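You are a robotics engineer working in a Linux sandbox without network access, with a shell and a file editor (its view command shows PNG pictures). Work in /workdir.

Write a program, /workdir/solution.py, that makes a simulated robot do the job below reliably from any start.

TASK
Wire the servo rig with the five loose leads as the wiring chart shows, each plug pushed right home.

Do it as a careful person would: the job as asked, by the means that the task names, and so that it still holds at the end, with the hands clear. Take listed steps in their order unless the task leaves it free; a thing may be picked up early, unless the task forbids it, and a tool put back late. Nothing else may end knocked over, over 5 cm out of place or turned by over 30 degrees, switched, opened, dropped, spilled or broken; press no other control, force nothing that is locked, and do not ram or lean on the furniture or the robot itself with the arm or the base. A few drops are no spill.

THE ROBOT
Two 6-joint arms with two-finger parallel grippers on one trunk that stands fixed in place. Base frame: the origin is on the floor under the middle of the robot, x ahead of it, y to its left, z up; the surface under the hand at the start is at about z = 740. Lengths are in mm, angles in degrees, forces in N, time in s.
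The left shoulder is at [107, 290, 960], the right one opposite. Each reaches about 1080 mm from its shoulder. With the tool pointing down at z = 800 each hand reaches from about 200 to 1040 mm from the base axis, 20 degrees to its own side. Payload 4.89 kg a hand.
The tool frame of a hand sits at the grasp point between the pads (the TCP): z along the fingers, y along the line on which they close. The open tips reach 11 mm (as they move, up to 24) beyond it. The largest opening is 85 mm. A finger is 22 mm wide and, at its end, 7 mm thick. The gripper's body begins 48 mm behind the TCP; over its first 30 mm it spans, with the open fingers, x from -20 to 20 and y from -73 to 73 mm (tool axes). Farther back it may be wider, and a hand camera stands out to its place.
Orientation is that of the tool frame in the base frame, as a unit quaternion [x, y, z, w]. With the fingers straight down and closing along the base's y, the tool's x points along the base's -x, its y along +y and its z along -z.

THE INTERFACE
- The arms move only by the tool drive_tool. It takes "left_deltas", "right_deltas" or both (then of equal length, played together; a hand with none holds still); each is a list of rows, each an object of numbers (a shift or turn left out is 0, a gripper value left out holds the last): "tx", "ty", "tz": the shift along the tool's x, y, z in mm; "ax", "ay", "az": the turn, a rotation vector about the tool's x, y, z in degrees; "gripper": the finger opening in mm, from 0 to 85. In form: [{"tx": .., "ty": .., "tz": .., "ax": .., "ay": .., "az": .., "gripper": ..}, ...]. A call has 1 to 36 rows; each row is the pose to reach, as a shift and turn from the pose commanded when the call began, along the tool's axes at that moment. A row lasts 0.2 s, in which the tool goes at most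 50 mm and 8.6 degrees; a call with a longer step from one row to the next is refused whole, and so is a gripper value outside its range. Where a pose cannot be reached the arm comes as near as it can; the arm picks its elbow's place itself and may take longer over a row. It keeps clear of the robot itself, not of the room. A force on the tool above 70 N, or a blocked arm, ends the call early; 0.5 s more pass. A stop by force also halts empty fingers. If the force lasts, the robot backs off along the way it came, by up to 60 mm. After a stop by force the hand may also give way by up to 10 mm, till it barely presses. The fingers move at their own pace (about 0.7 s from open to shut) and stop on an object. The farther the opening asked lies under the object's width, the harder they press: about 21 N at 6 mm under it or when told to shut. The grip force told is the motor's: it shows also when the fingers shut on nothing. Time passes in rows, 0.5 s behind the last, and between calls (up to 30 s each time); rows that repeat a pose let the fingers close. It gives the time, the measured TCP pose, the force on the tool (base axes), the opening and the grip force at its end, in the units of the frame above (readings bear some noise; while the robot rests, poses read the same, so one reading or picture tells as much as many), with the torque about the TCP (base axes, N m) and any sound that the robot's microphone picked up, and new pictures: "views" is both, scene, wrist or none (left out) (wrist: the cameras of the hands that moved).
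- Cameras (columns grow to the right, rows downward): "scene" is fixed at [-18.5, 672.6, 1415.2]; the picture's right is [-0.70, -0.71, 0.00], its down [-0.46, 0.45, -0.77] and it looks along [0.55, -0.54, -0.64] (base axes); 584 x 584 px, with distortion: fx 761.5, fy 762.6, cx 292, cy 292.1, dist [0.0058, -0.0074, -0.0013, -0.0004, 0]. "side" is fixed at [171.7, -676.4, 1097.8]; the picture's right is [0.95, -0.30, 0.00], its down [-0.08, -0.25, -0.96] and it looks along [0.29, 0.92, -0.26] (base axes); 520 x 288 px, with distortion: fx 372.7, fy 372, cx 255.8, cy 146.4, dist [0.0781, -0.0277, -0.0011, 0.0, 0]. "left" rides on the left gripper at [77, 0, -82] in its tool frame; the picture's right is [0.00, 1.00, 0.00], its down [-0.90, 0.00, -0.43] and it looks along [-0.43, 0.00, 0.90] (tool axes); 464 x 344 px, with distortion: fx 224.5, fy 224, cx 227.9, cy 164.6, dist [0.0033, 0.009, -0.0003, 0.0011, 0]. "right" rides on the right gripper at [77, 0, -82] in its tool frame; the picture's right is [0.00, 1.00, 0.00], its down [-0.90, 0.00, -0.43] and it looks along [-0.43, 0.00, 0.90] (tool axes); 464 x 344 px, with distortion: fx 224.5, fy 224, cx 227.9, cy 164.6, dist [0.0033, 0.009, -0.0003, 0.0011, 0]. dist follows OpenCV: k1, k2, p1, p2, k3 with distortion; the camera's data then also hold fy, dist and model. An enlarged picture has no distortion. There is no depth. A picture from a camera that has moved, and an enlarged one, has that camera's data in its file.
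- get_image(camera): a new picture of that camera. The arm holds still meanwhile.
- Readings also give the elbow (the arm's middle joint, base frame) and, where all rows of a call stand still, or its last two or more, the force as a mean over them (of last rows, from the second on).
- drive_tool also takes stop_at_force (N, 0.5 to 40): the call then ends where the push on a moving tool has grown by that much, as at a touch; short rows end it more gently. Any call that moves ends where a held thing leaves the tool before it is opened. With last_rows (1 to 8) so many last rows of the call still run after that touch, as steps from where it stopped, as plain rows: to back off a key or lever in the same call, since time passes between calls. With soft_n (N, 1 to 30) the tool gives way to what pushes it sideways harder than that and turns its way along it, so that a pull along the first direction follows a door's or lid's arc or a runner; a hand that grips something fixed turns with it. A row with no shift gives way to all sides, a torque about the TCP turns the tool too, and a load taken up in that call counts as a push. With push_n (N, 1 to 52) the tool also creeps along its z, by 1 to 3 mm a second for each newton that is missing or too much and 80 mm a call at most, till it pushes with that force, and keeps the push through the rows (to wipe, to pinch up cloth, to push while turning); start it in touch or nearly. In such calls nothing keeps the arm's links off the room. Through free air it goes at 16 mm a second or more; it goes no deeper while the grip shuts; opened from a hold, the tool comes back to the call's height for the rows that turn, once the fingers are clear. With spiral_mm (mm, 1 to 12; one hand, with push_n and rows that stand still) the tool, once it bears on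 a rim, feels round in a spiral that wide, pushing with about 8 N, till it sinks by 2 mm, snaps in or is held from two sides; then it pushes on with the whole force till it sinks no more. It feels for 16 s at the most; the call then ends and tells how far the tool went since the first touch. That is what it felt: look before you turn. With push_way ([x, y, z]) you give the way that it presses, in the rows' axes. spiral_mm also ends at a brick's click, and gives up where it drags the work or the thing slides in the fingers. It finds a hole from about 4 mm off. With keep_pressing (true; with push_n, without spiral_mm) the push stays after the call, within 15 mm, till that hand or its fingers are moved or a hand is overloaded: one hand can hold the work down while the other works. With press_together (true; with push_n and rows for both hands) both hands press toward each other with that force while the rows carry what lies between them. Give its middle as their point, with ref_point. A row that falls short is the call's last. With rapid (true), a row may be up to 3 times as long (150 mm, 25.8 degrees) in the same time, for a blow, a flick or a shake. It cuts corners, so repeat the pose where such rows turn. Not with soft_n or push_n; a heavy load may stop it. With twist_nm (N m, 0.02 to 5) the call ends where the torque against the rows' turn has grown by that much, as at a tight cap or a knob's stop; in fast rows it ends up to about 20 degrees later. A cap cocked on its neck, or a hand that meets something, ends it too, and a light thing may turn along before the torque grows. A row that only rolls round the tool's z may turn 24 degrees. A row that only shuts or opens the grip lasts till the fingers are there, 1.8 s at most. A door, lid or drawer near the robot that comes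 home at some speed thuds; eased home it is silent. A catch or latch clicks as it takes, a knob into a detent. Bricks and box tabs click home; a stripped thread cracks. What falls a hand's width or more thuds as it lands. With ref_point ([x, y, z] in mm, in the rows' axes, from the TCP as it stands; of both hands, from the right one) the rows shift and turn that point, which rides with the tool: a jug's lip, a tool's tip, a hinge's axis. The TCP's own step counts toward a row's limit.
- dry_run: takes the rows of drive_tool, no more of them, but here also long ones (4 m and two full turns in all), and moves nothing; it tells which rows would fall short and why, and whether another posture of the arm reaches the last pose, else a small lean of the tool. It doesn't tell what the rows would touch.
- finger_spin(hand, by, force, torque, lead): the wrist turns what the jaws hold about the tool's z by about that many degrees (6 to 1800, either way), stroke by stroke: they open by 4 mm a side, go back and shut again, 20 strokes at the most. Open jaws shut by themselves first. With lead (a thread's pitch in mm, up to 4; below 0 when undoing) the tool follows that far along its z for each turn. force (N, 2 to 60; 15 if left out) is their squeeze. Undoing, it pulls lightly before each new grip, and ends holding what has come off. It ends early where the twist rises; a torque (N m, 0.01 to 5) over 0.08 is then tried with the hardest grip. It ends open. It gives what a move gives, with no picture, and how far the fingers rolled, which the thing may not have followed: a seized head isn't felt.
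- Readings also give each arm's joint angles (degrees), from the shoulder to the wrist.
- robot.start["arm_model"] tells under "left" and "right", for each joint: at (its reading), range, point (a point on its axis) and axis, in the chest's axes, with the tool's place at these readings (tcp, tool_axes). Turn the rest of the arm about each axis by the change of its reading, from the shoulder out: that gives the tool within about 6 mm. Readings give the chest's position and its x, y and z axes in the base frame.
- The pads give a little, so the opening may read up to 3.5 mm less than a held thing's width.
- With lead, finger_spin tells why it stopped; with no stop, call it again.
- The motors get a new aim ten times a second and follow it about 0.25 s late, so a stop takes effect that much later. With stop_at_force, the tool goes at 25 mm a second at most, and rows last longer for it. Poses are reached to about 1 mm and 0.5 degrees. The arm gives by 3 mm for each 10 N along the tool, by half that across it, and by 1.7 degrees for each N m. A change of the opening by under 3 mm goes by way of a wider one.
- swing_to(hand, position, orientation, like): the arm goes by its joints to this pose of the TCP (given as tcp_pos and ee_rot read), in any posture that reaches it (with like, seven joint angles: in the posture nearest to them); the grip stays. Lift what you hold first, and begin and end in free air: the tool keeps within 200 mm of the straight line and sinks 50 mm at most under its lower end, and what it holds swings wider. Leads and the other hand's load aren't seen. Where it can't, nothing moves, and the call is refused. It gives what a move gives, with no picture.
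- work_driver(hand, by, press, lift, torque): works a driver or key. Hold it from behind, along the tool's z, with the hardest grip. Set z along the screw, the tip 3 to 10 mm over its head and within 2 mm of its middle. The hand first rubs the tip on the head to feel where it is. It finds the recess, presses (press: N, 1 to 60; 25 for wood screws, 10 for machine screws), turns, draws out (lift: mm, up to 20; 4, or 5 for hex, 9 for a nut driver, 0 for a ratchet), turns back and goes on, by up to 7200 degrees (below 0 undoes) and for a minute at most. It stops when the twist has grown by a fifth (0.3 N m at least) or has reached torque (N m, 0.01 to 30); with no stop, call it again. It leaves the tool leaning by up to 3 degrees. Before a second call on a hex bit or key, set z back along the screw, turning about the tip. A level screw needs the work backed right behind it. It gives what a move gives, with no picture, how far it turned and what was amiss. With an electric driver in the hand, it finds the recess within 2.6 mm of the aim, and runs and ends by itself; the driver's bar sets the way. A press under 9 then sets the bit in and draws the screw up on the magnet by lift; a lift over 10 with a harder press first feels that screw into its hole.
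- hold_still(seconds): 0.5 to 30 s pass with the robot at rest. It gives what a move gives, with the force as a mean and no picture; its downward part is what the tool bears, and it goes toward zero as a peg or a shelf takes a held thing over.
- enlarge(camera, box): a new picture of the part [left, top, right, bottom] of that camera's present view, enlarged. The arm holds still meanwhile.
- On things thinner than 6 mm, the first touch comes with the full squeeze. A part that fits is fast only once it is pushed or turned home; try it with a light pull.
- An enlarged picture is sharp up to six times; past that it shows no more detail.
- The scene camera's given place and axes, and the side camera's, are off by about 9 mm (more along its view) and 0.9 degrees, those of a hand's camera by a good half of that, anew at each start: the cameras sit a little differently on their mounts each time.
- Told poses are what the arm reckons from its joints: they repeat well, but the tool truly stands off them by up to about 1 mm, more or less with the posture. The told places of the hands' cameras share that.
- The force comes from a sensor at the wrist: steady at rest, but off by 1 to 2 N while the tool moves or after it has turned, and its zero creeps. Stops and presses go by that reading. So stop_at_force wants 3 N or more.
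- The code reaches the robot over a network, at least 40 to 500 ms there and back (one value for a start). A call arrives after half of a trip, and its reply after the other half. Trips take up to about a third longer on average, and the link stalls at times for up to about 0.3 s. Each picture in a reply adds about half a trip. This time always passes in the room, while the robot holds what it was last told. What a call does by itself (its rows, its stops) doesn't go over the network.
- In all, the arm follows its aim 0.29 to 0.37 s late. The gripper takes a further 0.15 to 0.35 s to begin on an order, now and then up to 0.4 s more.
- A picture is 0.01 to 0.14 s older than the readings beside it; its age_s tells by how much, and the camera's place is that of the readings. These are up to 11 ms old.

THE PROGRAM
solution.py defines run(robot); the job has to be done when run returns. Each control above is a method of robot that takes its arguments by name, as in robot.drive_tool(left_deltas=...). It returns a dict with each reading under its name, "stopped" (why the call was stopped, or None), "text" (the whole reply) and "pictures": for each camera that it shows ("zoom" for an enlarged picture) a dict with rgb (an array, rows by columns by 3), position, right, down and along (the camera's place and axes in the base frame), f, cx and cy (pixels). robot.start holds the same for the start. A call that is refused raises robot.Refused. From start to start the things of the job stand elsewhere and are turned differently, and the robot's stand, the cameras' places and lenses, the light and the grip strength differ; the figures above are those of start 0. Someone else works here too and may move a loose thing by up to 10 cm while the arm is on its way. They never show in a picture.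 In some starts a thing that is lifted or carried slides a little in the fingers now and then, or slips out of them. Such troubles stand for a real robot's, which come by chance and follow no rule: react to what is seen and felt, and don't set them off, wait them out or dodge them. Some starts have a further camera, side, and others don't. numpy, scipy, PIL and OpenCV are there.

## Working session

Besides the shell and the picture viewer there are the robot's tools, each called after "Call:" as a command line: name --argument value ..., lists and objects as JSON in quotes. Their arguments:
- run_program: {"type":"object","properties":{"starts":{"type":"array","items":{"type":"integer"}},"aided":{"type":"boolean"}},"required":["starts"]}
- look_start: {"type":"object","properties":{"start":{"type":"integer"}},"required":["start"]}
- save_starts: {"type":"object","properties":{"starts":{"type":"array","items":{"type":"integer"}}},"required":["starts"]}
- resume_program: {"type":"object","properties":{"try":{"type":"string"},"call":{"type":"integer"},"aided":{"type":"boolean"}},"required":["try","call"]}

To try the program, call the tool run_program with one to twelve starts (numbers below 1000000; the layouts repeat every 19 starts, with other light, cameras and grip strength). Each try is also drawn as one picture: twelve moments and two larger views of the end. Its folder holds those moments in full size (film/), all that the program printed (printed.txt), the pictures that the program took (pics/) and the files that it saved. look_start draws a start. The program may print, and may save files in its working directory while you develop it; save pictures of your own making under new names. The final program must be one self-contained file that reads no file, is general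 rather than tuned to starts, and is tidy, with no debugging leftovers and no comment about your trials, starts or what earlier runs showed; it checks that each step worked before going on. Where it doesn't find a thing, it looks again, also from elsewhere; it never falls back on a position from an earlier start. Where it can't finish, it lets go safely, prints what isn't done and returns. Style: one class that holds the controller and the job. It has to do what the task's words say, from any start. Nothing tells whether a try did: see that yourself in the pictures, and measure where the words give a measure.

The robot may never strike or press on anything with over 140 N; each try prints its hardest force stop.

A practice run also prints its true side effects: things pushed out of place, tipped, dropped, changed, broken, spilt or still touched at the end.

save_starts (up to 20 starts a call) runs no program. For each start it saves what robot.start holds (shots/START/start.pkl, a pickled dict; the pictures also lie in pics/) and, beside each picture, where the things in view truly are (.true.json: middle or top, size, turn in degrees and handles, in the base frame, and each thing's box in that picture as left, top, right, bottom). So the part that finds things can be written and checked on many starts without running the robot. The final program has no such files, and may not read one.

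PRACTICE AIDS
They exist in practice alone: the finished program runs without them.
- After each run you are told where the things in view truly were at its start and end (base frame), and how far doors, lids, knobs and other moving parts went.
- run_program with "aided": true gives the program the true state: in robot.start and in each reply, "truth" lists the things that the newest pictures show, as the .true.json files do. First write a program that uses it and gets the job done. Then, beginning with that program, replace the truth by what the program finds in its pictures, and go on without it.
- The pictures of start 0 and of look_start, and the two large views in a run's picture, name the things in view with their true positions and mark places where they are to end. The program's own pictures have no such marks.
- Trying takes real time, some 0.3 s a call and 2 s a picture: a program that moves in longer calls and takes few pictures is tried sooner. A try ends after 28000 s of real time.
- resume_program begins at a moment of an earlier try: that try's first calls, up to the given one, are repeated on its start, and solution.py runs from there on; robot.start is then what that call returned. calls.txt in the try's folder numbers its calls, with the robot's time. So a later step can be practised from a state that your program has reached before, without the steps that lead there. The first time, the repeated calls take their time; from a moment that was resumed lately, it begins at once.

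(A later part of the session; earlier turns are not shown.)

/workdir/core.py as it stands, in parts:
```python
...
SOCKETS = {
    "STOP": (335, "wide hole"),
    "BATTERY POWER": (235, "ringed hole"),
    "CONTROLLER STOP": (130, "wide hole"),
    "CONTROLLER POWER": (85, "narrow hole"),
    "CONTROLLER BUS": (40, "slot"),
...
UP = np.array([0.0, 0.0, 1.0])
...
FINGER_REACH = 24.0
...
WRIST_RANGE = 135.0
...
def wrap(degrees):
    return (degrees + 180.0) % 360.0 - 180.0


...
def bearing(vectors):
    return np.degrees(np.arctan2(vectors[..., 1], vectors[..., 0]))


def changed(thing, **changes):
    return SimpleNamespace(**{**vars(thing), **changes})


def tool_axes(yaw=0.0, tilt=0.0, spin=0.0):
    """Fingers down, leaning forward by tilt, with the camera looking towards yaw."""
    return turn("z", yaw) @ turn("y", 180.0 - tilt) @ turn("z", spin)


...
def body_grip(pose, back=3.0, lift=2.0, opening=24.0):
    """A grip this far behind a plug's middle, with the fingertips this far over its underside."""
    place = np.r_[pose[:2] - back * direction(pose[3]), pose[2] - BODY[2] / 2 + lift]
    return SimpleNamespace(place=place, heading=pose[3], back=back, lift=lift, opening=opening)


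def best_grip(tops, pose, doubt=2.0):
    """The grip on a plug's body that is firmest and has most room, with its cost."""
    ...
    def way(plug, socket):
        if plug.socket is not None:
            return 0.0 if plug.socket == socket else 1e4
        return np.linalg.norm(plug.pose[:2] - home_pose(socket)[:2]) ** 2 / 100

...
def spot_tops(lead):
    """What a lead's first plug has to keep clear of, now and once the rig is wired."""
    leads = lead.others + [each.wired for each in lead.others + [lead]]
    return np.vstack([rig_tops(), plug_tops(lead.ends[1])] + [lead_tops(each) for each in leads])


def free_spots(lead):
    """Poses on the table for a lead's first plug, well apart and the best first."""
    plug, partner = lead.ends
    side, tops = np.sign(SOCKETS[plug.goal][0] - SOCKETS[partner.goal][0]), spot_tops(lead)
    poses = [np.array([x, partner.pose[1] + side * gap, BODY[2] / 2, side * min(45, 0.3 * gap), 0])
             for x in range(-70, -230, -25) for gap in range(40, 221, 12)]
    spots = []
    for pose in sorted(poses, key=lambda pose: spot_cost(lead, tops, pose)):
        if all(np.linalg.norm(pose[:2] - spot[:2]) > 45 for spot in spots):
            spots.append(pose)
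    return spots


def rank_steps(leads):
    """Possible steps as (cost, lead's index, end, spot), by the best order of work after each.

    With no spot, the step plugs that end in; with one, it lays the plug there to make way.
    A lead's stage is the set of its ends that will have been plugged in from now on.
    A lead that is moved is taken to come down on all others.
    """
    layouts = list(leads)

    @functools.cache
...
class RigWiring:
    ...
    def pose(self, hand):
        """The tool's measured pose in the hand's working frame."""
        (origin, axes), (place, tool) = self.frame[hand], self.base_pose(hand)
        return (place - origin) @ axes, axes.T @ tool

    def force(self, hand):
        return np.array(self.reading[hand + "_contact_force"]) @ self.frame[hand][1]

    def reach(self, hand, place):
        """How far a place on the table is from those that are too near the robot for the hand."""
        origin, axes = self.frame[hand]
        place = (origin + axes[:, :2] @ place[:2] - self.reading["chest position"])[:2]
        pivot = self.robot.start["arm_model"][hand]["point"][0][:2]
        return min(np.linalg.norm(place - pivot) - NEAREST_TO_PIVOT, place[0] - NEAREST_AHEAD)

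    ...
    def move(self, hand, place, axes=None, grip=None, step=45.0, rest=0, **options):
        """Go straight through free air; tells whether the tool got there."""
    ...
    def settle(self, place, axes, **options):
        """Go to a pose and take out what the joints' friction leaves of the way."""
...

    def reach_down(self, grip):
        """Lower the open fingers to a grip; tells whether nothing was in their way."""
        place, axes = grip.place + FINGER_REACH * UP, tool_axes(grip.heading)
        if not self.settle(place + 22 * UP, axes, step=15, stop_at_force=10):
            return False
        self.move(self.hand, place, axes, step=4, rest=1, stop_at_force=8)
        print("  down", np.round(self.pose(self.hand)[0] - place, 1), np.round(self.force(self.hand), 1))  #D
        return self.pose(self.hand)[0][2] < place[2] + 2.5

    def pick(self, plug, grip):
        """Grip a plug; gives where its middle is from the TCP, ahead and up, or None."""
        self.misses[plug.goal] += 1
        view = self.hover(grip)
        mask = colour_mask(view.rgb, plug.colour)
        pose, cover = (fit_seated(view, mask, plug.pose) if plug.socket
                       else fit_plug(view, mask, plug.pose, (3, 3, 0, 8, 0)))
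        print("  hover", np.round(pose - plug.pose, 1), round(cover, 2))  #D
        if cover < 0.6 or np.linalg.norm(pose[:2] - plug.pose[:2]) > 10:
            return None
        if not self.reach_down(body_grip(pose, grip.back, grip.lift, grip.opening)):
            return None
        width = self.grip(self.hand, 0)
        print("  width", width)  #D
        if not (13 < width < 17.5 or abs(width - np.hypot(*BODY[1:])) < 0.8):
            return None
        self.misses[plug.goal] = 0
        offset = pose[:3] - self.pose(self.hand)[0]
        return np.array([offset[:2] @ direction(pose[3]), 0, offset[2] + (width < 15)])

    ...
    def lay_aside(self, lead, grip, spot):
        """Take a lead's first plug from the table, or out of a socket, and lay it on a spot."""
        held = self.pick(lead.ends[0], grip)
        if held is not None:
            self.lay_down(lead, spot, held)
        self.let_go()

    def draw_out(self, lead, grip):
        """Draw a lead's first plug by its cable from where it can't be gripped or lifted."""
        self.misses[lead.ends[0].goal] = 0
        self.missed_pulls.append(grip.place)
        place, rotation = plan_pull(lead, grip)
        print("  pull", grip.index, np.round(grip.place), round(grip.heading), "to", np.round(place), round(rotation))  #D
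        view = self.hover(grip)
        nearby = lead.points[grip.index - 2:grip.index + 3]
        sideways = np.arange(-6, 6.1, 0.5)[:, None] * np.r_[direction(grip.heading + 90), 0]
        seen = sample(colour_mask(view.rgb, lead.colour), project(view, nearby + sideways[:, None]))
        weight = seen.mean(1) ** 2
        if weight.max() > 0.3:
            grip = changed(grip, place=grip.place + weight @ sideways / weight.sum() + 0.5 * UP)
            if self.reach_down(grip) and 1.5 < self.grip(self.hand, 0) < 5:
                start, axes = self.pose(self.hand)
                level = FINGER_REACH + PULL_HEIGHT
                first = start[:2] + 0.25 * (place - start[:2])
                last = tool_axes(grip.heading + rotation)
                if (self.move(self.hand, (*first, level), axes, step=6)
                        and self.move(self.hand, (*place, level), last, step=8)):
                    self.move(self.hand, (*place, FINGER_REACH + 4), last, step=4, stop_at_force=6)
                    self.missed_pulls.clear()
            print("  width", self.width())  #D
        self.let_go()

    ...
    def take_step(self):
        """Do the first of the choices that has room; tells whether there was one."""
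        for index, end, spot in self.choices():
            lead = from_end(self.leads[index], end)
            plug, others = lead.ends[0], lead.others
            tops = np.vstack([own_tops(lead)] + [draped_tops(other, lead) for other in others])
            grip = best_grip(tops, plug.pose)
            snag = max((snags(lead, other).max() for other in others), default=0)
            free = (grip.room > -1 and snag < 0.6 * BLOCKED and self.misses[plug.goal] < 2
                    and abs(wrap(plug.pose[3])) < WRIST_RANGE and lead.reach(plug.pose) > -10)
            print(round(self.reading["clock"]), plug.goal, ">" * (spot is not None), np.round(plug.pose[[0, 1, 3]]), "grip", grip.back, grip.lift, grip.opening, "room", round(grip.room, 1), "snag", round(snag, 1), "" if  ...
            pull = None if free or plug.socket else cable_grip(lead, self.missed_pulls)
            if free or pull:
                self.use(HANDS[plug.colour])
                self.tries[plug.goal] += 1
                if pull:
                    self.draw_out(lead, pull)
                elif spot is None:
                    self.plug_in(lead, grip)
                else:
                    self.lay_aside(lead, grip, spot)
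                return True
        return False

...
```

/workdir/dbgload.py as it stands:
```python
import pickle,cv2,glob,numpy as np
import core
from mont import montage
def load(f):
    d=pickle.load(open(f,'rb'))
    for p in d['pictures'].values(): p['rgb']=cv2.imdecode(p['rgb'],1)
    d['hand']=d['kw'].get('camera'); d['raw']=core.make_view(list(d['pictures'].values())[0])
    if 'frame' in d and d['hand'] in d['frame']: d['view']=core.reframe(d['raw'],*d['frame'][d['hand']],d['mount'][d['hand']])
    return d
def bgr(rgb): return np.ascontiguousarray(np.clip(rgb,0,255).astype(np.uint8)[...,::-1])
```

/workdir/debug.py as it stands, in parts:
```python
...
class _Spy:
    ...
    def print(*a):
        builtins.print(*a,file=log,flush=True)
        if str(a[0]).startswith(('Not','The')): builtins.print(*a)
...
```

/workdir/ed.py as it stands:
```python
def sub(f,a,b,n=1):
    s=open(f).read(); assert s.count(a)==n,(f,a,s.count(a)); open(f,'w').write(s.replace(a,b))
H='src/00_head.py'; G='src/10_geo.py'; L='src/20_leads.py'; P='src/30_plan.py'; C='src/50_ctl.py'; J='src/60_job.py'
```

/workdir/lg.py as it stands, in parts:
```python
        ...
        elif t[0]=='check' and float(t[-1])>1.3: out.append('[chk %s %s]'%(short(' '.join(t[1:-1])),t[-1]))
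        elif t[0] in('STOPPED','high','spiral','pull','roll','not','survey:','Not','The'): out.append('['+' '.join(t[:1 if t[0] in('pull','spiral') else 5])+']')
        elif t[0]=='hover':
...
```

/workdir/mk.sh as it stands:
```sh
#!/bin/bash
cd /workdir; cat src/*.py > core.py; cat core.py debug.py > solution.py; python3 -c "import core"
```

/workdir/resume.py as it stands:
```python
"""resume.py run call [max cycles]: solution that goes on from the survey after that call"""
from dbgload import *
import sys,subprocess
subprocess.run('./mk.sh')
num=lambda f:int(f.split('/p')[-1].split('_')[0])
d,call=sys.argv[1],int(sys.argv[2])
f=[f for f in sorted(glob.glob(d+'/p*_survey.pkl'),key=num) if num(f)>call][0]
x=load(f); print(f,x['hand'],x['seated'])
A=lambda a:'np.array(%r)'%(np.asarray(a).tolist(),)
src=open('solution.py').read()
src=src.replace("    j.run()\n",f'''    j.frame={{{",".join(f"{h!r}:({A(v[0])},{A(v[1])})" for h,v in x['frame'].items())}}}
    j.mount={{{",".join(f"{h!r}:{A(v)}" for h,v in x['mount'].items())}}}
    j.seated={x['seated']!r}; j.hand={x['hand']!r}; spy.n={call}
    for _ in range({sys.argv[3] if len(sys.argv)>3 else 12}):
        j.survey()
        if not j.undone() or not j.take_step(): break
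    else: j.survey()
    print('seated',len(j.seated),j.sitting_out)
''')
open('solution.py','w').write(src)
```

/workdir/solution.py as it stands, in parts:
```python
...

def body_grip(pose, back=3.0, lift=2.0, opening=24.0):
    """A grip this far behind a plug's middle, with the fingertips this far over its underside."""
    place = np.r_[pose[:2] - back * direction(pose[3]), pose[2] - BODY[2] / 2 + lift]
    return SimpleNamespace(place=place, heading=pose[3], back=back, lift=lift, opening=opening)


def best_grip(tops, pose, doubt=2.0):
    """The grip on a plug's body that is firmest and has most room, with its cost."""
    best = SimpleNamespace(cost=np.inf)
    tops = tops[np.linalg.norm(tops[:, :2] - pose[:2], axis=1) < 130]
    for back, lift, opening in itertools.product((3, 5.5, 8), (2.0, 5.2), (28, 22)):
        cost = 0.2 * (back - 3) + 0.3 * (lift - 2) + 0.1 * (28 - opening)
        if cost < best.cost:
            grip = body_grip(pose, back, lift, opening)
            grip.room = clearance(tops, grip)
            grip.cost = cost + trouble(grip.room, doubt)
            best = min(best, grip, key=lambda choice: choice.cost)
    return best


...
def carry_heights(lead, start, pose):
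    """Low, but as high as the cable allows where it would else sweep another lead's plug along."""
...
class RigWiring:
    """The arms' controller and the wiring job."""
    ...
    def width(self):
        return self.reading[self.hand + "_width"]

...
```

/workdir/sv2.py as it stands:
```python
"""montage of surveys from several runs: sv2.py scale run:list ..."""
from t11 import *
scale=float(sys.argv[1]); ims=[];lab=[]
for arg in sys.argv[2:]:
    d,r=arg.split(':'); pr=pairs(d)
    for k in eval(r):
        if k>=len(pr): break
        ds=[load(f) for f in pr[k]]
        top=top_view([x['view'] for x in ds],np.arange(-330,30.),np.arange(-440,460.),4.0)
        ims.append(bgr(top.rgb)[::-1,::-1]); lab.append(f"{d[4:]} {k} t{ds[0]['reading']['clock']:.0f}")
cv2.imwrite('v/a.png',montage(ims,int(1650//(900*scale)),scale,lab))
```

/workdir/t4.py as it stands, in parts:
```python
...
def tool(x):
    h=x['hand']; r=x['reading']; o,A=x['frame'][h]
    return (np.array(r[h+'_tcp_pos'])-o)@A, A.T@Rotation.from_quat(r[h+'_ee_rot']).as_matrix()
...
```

View /workdir/v/a.png

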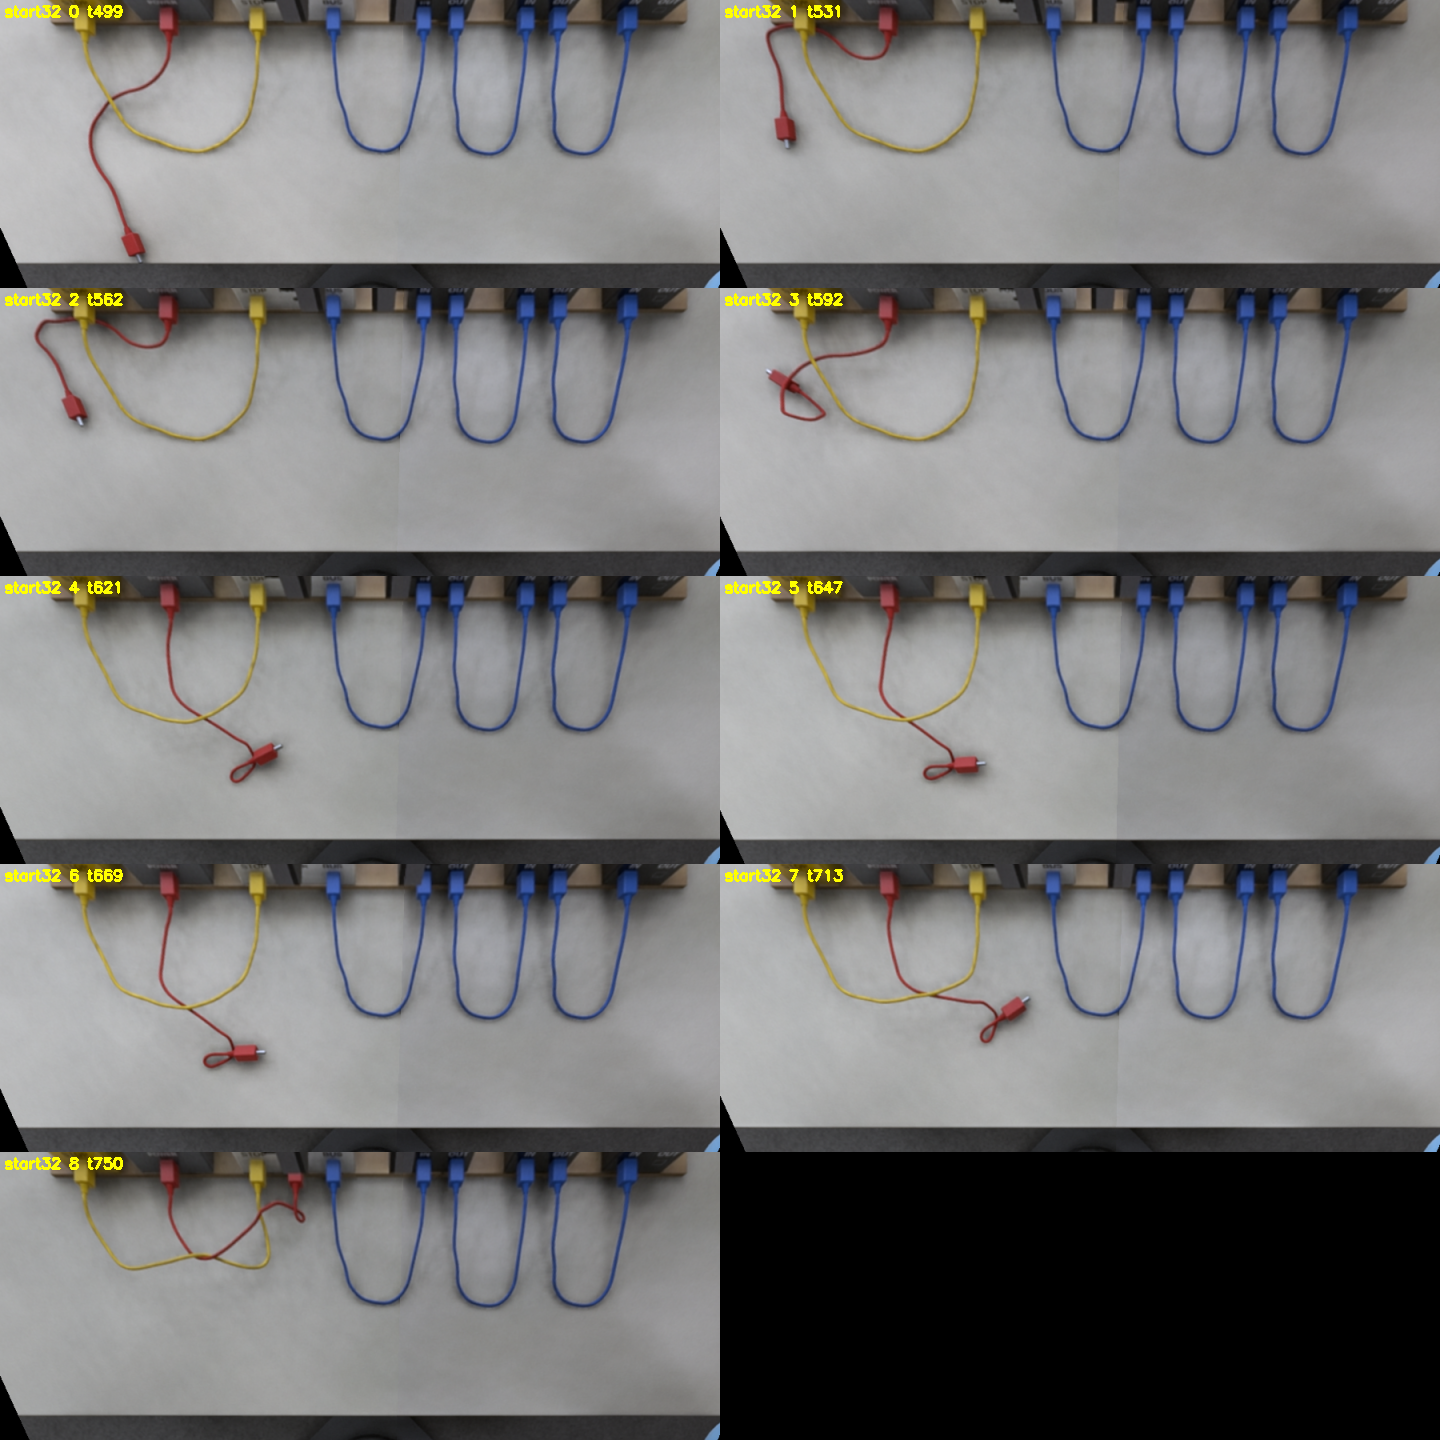

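```bash
cd /workdir && python3 - <<'E'
from ed import *
sub(J,'''    def reach_down(self, grip):
        """Lower the open fingers to a grip; tells whether nothing was in their way."""
        place, axes = grip.place + FINGER_REACH * UP, tool_axes(grip.heading)
        if not self.settle(place + 22 * UP, axes, step=15, stop_at_force=10):
            return False
        self.move(self.hand, place, axes, step=4, rest=1, stop_at_force=8)
        print("  down", np.round(self.pose(self.hand)[0] - place, 1), np.round(self.force(self.hand), 1))  #D
        return self.pose(self.hand)[0][2] < place[2] + 2.5
''','''    def reach_down(self, grip, feel=0.0):
        """Lower the open fingers to a grip; tells whether nothing was in their way.

        They may feel on for the table. After a touch they ease off, or they would jam as they shut.
        """
        place, axes = grip.place + FINGER_REACH * UP, tool_axes(grip.heading)
        if not self.settle(place + 22 * UP, axes, step=15, stop_at_force=10):
            return False
        self.move(self.hand, place - feel * UP, axes, step=3, rest=1, stop_at_force=7)
        reached = self.pose(self.hand)[0]
        print("  down", np.round(reached - place, 1), np.round(self.force(self.hand), 1))  #D
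        if feel or self.reading["stopped"]:
            self.move(self.hand, reached + 0.7 * UP, axes, rest=1)
            print("  eased", np.round(self.pose(self.hand)[0] - place, 1), np.round(self.force(self.hand), 1))  #D
        return reached[2] < place[2] + 2.5 + 0.4 * feel
''')
sub(J,'''            grip = changed(grip, place=grip.place + weight @ sideways / weight.sum() + 0.5 * UP)
            if self.reach_down(grip) and 1.5 < self.grip(self.hand, 0) < 5:
''','''            grip = changed(grip, place=grip.place + weight @ sideways / weight.sum())
            if self.reach_down(grip, feel=2.0) and 1.5 < self.grip(self.hand, 0) < 5:
''')
sub(J,'''        if not self.reach_down(body_grip(pose, grip.back, grip.lift, grip.opening)):
''','''        pose[3] += grip.heading - plug.pose[3]
        if not self.reach_down(body_grip(pose, grip.back, grip.lift, grip.opening)):
''')
sub(J,'''            grip = best_grip(tops, plug.pose)
''','''            backwards = abs(wrap(plug.pose[3])) > WRIST_RANGE
            grip = best_grip(tops, plug.pose + [0, 0, 0, 180 * backwards, 0])
''')
sub(J,'''                    and abs(wrap(plug.pose[3])) < WRIST_RANGE and lead.reach(plug.pose) > -10)
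''','''                    and lead.reach(plug.pose) > -10)
''')
sub(J,'''                    self.draw_out(lead, pull)
''','''                    self.draw_out(lead, pull)
                elif backwards:
                    self.lay_aside(lead, grip, turning_spot(lead))
''')
sub(P,'''    side, tops = np.sign(SOCKETS[plug.goal][0] - SOCKETS[partner.goal][0]), spot_tops(lead)
''','''    side, tops = goal_side(lead), spot_tops(lead)
''')
sub(P,'''def free_spots(lead):
    """Poses on the table for a lead's first plug, well apart and the best first."""
    plug, partner = lead.ends
    side, tops = goal_side(lead), spot_tops(lead)
''','''def goal_side(lead):
    """1 if a lead's first plug is to go left of the other, else -1."""
    return np.sign(SOCKETS[lead.ends[0].goal][0] - SOCKETS[lead.ends[1].goal][0])


def free_spots(lead):
    """Poses on the table for a lead's first plug, well apart and the best first."""
    partner, side, tops = lead.ends[1], goal_side(lead), spot_tops(lead)
''')
sub(P,'''def rank_steps(leads):
''','''def turning_spot(lead):
    """Where the hand takes a first plug that it holds tip inwards, so as not to loop the cable."""
    headings = np.unwrap(bearing(np.diff(lead.points, axis=0)), period=360)
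    twist = headings[-1] - headings[0] - 180 * goal_side(lead) - wrap(lead.ends[1].pose[3])
    spot = next(spot for spot in free_spots(lead) if spot[0] < -110)
    return np.r_[spot[:3], 120 * np.sign(twist), 0]


def rank_steps(leads):
''')
E
export OMP_NUM_THREADS=1 OPENBLAS_NUM_THREADS=1; python3 resume.py runs/020_start32 283 8
```

```text
runs/020_start32/p285_survey.pkl left {'ELBOW IN': 'blue', 'SHOULDER OUT': 'blue', 'ELBOW OUT': 'blue', 'WRIST IN': 'blue', 'BATTERY POWER': 'red', 'STOP': 'yellow', 'CONTROLLER BUS': 'blue', 'SHOULDER IN': 'blue', 'CONTROLLER STOP': 'yellow'}
```

Call:
resume_program --try "020_start32" --call 283 --aided true

```text
start 32: the program ran to its end; ended at 600 s after 55 calls; force stops 1, the hardest at 70 N; side effects: none; picture: runs/024_start32/film.png
truly, at the start (base frame, mm): yellow lead middle [310.0, 115.0, 744.0]; yellow plug middle [411.0, 183.0, 747.0], turned -84.0 degrees; yellow plug middle [424.0, 73.0, 747.0], turned -83.0 degrees; red lead middle [360.0, 314.0, 743.0]; red plug middle [451.0, 356.0, 747.0], turned -86.0 degrees; red plug middle [456.0, 286.0, 747.0], turned -86.0 degrees; blue lead middle [358.0, 44.0, 743.0]; blue plug middle [456.0, 27.0, 747.0], turned -120.0 degrees; blue plug middle [420.0, -33.0, 747.0], turned -120.0 degrees; blue lead middle [327.0, -157.0, 743.0]; blue plug middle [414.0, -109.0, 747.0], turned -82.0 degrees; blue plug middle [424.0, -179.0, 747.0], turned -82.0 degrees; blue lead middle [314.0, -306.0, 743.0]; blue plug middle [387.0, -239.0, 747.0], turned -68.0 degrees; blue plug middle [413.0, -303.0, 747.0], turned -68.0 degrees; rig stop button middle [548.0, 335.0, 813.0], slid to -0.0 (shut 0.0, open 5.0)
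truly, at the end (base frame, mm): yellow lead middle [400.0, 227.0, 754.0]; yellow plug middle [497.0, 335.0, 770.0], turned -90.0 degrees; yellow plug middle [497.0, 130.0, 770.0], turned -90.0 degrees; red lead middle [412.0, 159.0, 754.0]; red plug middle [497.0, 235.0, 770.0], turned -91.0 degrees; red plug middle [497.0, 85.0, 770.0], turned -90.0 degrees; blue lead middle [406.0, -13.0, 756.0]; blue plug middle [496.0, 40.0, 770.0], turned -90.0 degrees; blue plug middle [496.0, -66.0, 770.0], turned -90.0 degrees; blue lead middle [405.0, -146.0, 756.0]; blue plug middle [496.0, -104.0, 770.0], turned -90.0 degrees; blue plug middle [496.0, -186.0, 770.0], turned -90.0 degrees; blue lead middle [405.0, -265.0, 756.0]; blue plug middle [496.0, -224.0, 770.0], turned -90.0 degrees; blue plug middle [496.0, -306.0, 770.0], turned -90.0 degrees
truly, parts that move: rig stop button slides from 0 (shut) to 5 (open) mm: -0 at the start, -0 to -0 on the way, -0 at the end
```

```bash
cd /workdir && cat runs/024_start32/log.txt; export OMP_NUM_THREADS=1 OPENBLAS_NUM_THREADS=1; python3 sv2.py 0.8 "024_start32:range(10)"
```

```text
  ranked [(2.6, 'CONTROLLER POWER>'), (2.6, 'CONTROLLER POWER>'), (4.0, 'CONTROLLER POWER>')]
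499 CONTROLLER POWER > [-276.  291. -158.] grip 3 2.0 28 room 36.9 snag 0.0 NOT FREE
  pull 22 [-176.  340.    0.] 26 to [-32. 409.] 0
STOPPED 290 move<reach_down<draw_out<take_step stopped in row 10 (left hand): the force on the tool passed its limit at 70 N (the readings are from after the
  down [-0.7 -0.5  2.1] [ 0.  -0.1  0.3]
  eased [-0.7 -0.5  2.1] [ 0.1 -0.3 -0.1]
  width 3.0
  ranked [(2.5, 'CONTROLLER POWER>'), (2.6, 'CONTROLLER POWER>'), (2.6, 'CONTROLLER POWER>')]
531 CONTROLLER POWER > [-131.  369. -170.] grip 3 2.0 28 room 33.7 snag 0.0 
  hover [0.5 1.4 0.  0.2 0. ] 0.98
  down [0.2 0.7 0. ] [0.1 0.7 0.4]
  width 16.0
  lay down at [-145.   87.    7.  120.    0.]
  ranked [(2.7, 'CONTROLLER POWER')]
564 CONTROLLER POWER  [-146.   90.  -75.] grip 3 2.0 28 room 32.2 snag 1.5 
  hover [ 0.6  1.   0.  -0.5  0. ] 1.0
  down [-0.3 -0.3  0. ] [-0.4  0.2 -0.2]
  width 16.0
  slide -0.0 [2.3 1.7 0.8]
  push -5.0 [-6.4  0.1  0. ] [-1.5  3.9  1.5] 
  push 6.5 [0.8 0.1 0. ] [-15.3   1.8   4.6] heard: snap
  check CONTROLLER POWER 0.9
seated 10 set()
```

View /workdir/v/a.png

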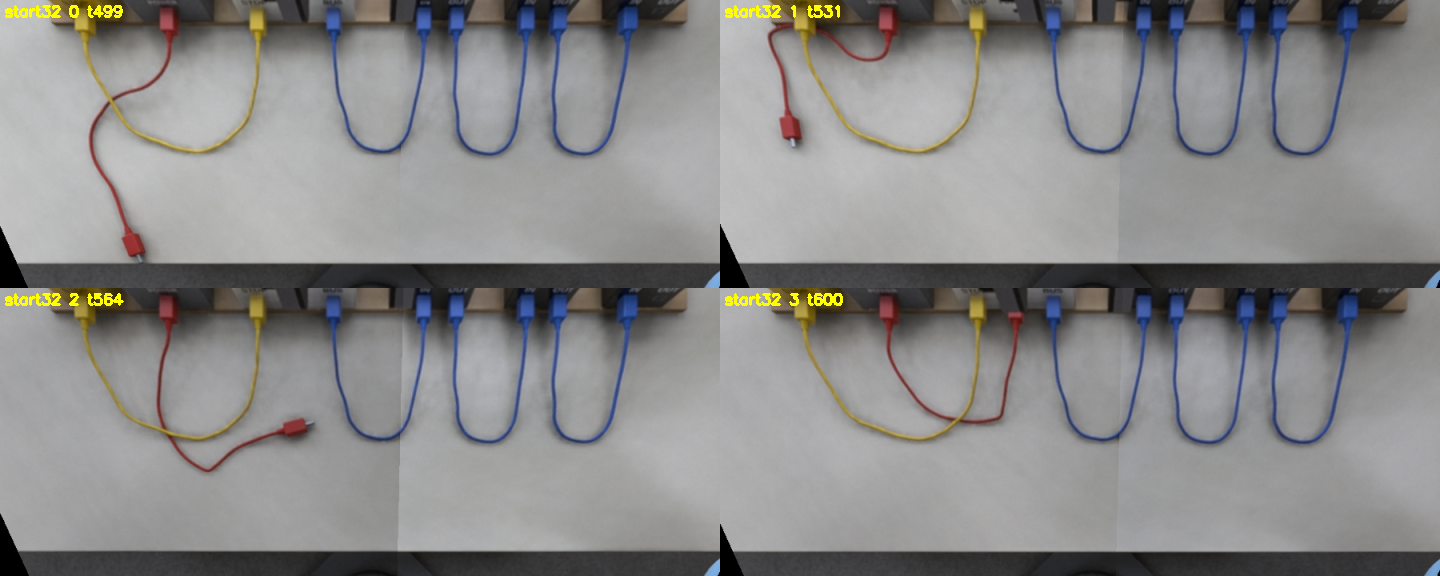

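```bash
cd /workdir && python3 - <<'E'
from ed import *
sub(J,'''        self.move(self.hand, place - feel * UP, axes, step=3, rest=1, stop_at_force=7)
        reached = self.pose(self.hand)[0]
''','''        if self.move(self.hand, place + 2 * feel * UP, axes, step=4, rest=1, stop_at_force=8) and feel:
            self.move(self.hand, place - feel * UP, axes, step=0.3, stop_at_force=4)
        reached = self.pose(self.hand)[0]
''')
sub(J,'''            self.move(self.hand, reached + 0.7 * UP, axes, rest=1)
''','''            self.settle(reached + 0.8 * UP, axes)
''')
E
export OMP_NUM_THREADS=1 OPENBLAS_NUM_THREADS=1; python3 resume.py runs/020_start32 283 1
```

```text
runs/020_start32/p285_survey.pkl left {'ELBOW IN': 'blue', 'SHOULDER OUT': 'blue', 'ELBOW OUT': 'blue', 'WRIST IN': 'blue', 'BATTERY POWER': 'red', 'STOP': 'yellow', 'CONTROLLER BUS': 'blue', 'SHOULDER IN': 'blue', 'CONTROLLER STOP': 'yellow'}
```

Call:
resume_program --try "020_start32" --call 283 --aided true

```text
start 32: the program ran to its end; ended at 532 s after 18 calls; force stops 0; side effects: none; picture: runs/025_start32/film.png
truly, at the start (base frame, mm): yellow lead middle [310.0, 115.0, 744.0]; yellow plug middle [411.0, 183.0, 747.0], turned -84.0 degrees; yellow plug middle [424.0, 73.0, 747.0], turned -83.0 degrees; red lead middle [360.0, 314.0, 743.0]; red plug middle [451.0, 356.0, 747.0], turned -86.0 degrees; red plug middle [456.0, 286.0, 747.0], turned -86.0 degrees; blue lead middle [358.0, 44.0, 743.0]; blue plug middle [456.0, 27.0, 747.0], turned -120.0 degrees; blue plug middle [420.0, -33.0, 747.0], turned -120.0 degrees; blue lead middle [327.0, -157.0, 743.0]; blue plug middle [414.0, -109.0, 747.0], turned -82.0 degrees; blue plug middle [424.0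, -179.0, 747.0], turned -82.0 degrees; blue lead middle [314.0, -306.0, 743.0]; blue plug middle [387.0, -239.0, 747.0], turned -68.0 degrees; blue plug middle [413.0, -303.0, 747.0], turned -68.0 degrees; rig stop button middle [548.0, 335.0, 813.0], slid to -0.0 (shut 0.0, open 5.0)
truly, at the end (base frame, mm): yellow lead middle [400.0, 228.0, 754.0]; yellow plug middle [497.0, 335.0, 770.0], turned -90.0 degrees; yellow plug middle [497.0, 130.0, 770.0], turned -90.0 degrees; red lead middle [471.0, 337.0, 751.0]; red plug middle [497.0, 236.0, 770.0], turned -92.0 degrees; red plug middle [380.0, 368.0, 747.0], turned 101.0 degrees; blue lead middle [406.0, -13.0, 756.0]; blue plug middle [496.0, 40.0, 770.0], turned -90.0 degrees; blue plug middle [496.0, -66.0, 770.0], turned -90.0 degrees; blue lead middle [405.0, -146.0, 756.0]; blue plug middle [496.0, -104.0, 770.0], turned -90.0 degrees; blue plug middle [496.0, -186.0, 770.0], turned -90.0 degrees; blue lead middle [405.0, -265.0, 756.0]; blue plug middle [496.0, -224.0, 770.0], turned -90.0 degrees; blue plug middle [496.0, -306.0, 770.0], turned -90.0 degrees
truly, parts that move: rig stop button slides from 0 (shut) to 5 (open) mm: -0 at the start, -0 to -0 on the way, -0 at the end
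```

```bash
cd /workdir && cat runs/025_start32/log.txt; grep -h -A2 "  pull" runs/01*/log.txt runs/020*/log.txt 2>/dev/null | grep down | head -20
```

```text
  ranked [(2.6, 'CONTROLLER POWER>'), (2.6, 'CONTROLLER POWER>'), (4.0, 'CONTROLLER POWER>')]
499 CONTROLLER POWER > [-276.  291. -158.] grip 3 2.0 28 room 36.7 snag 0.0 NOT FREE
  pull 22 [-176.  340.    0.] 27 to [-33. 412.] 0
STOPPED 291 move<reach_down<draw_out<take_step stopped in row 15 (left hand): the force on the tool changed by as much as was asked; the commanded pose now l
  down [-0.5 -0.4  2. ] [ 0.4 -0.1 -0.1]
  eased [-0.3 -0.4  3.2] [ 0.2  0.1 -0.3]
  width 2.7
seated 9 set()
  down [-0.3  0.3  0.2] [-0.4  0.2  0.9]
```

```bash
cd /workdir && python3 - <<'E'
from ed import *
sub(P,"back=3.0, lift=2.0","back=3.0, lift=3.0")
sub(P,"(2.0, 5.2), (28, 22)","(3.0, 5.5), (28, 22)")
sub(P,"0.3 * (lift - 2)","0.4 * (lift - 3)")
sub(J,"reached[2] < place[2] + 2.5 + 0.4 * feel","reached[2] < place[2] + 2 + 0.7 * feel")
E
cat > fault.py <<'E'


_carry=RigWiring.carry
def _faulty(self,lead,place,heading):
    if not hasattr(self,'rng'): self.rng=np.random.default_rng(int(abs(self.robot.start['left_tcp_pos'][0])*10)); self.drops=0
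    if self.drops<4 and self.rng.random()<0.3:
        self.drops+=1
        hand,(start,tool)=self.hand,self.pose(self.hand)
        first,last=carry_heights(lead,start,np.r_[place,heading,0])
        s=self.rng.random(); a=np.array([min(start[0],-40),start[1],first]); b=np.r_[place[:2],last]
        h0=bearing(-tool[:,0])
        self.move(hand,(*start[:2],max(start[2],45)),tool,step=10); self.move(hand,a,tool,step=20)
        self.move(hand,a+s*(b-a),tool_axes(h0+s*wrap(heading-h0)),step=25)
        self.grip(hand,22); self.robot.hold_still(seconds=0.6); self.grip(hand,0)
        print('DROP',round(s,2),round(self.pose(hand)[0][2]),self.width())
        return False
    return _carry(self,lead,place,heading)
RigWiring.carry=_faulty
MOST_STEPS=32
E
./mk.sh; cat fault.py >> solution.py; sed -i "s/'STOPPED','high'/'DROP','STOPPED','high'/" lg.py
```

```text
(no output)
```

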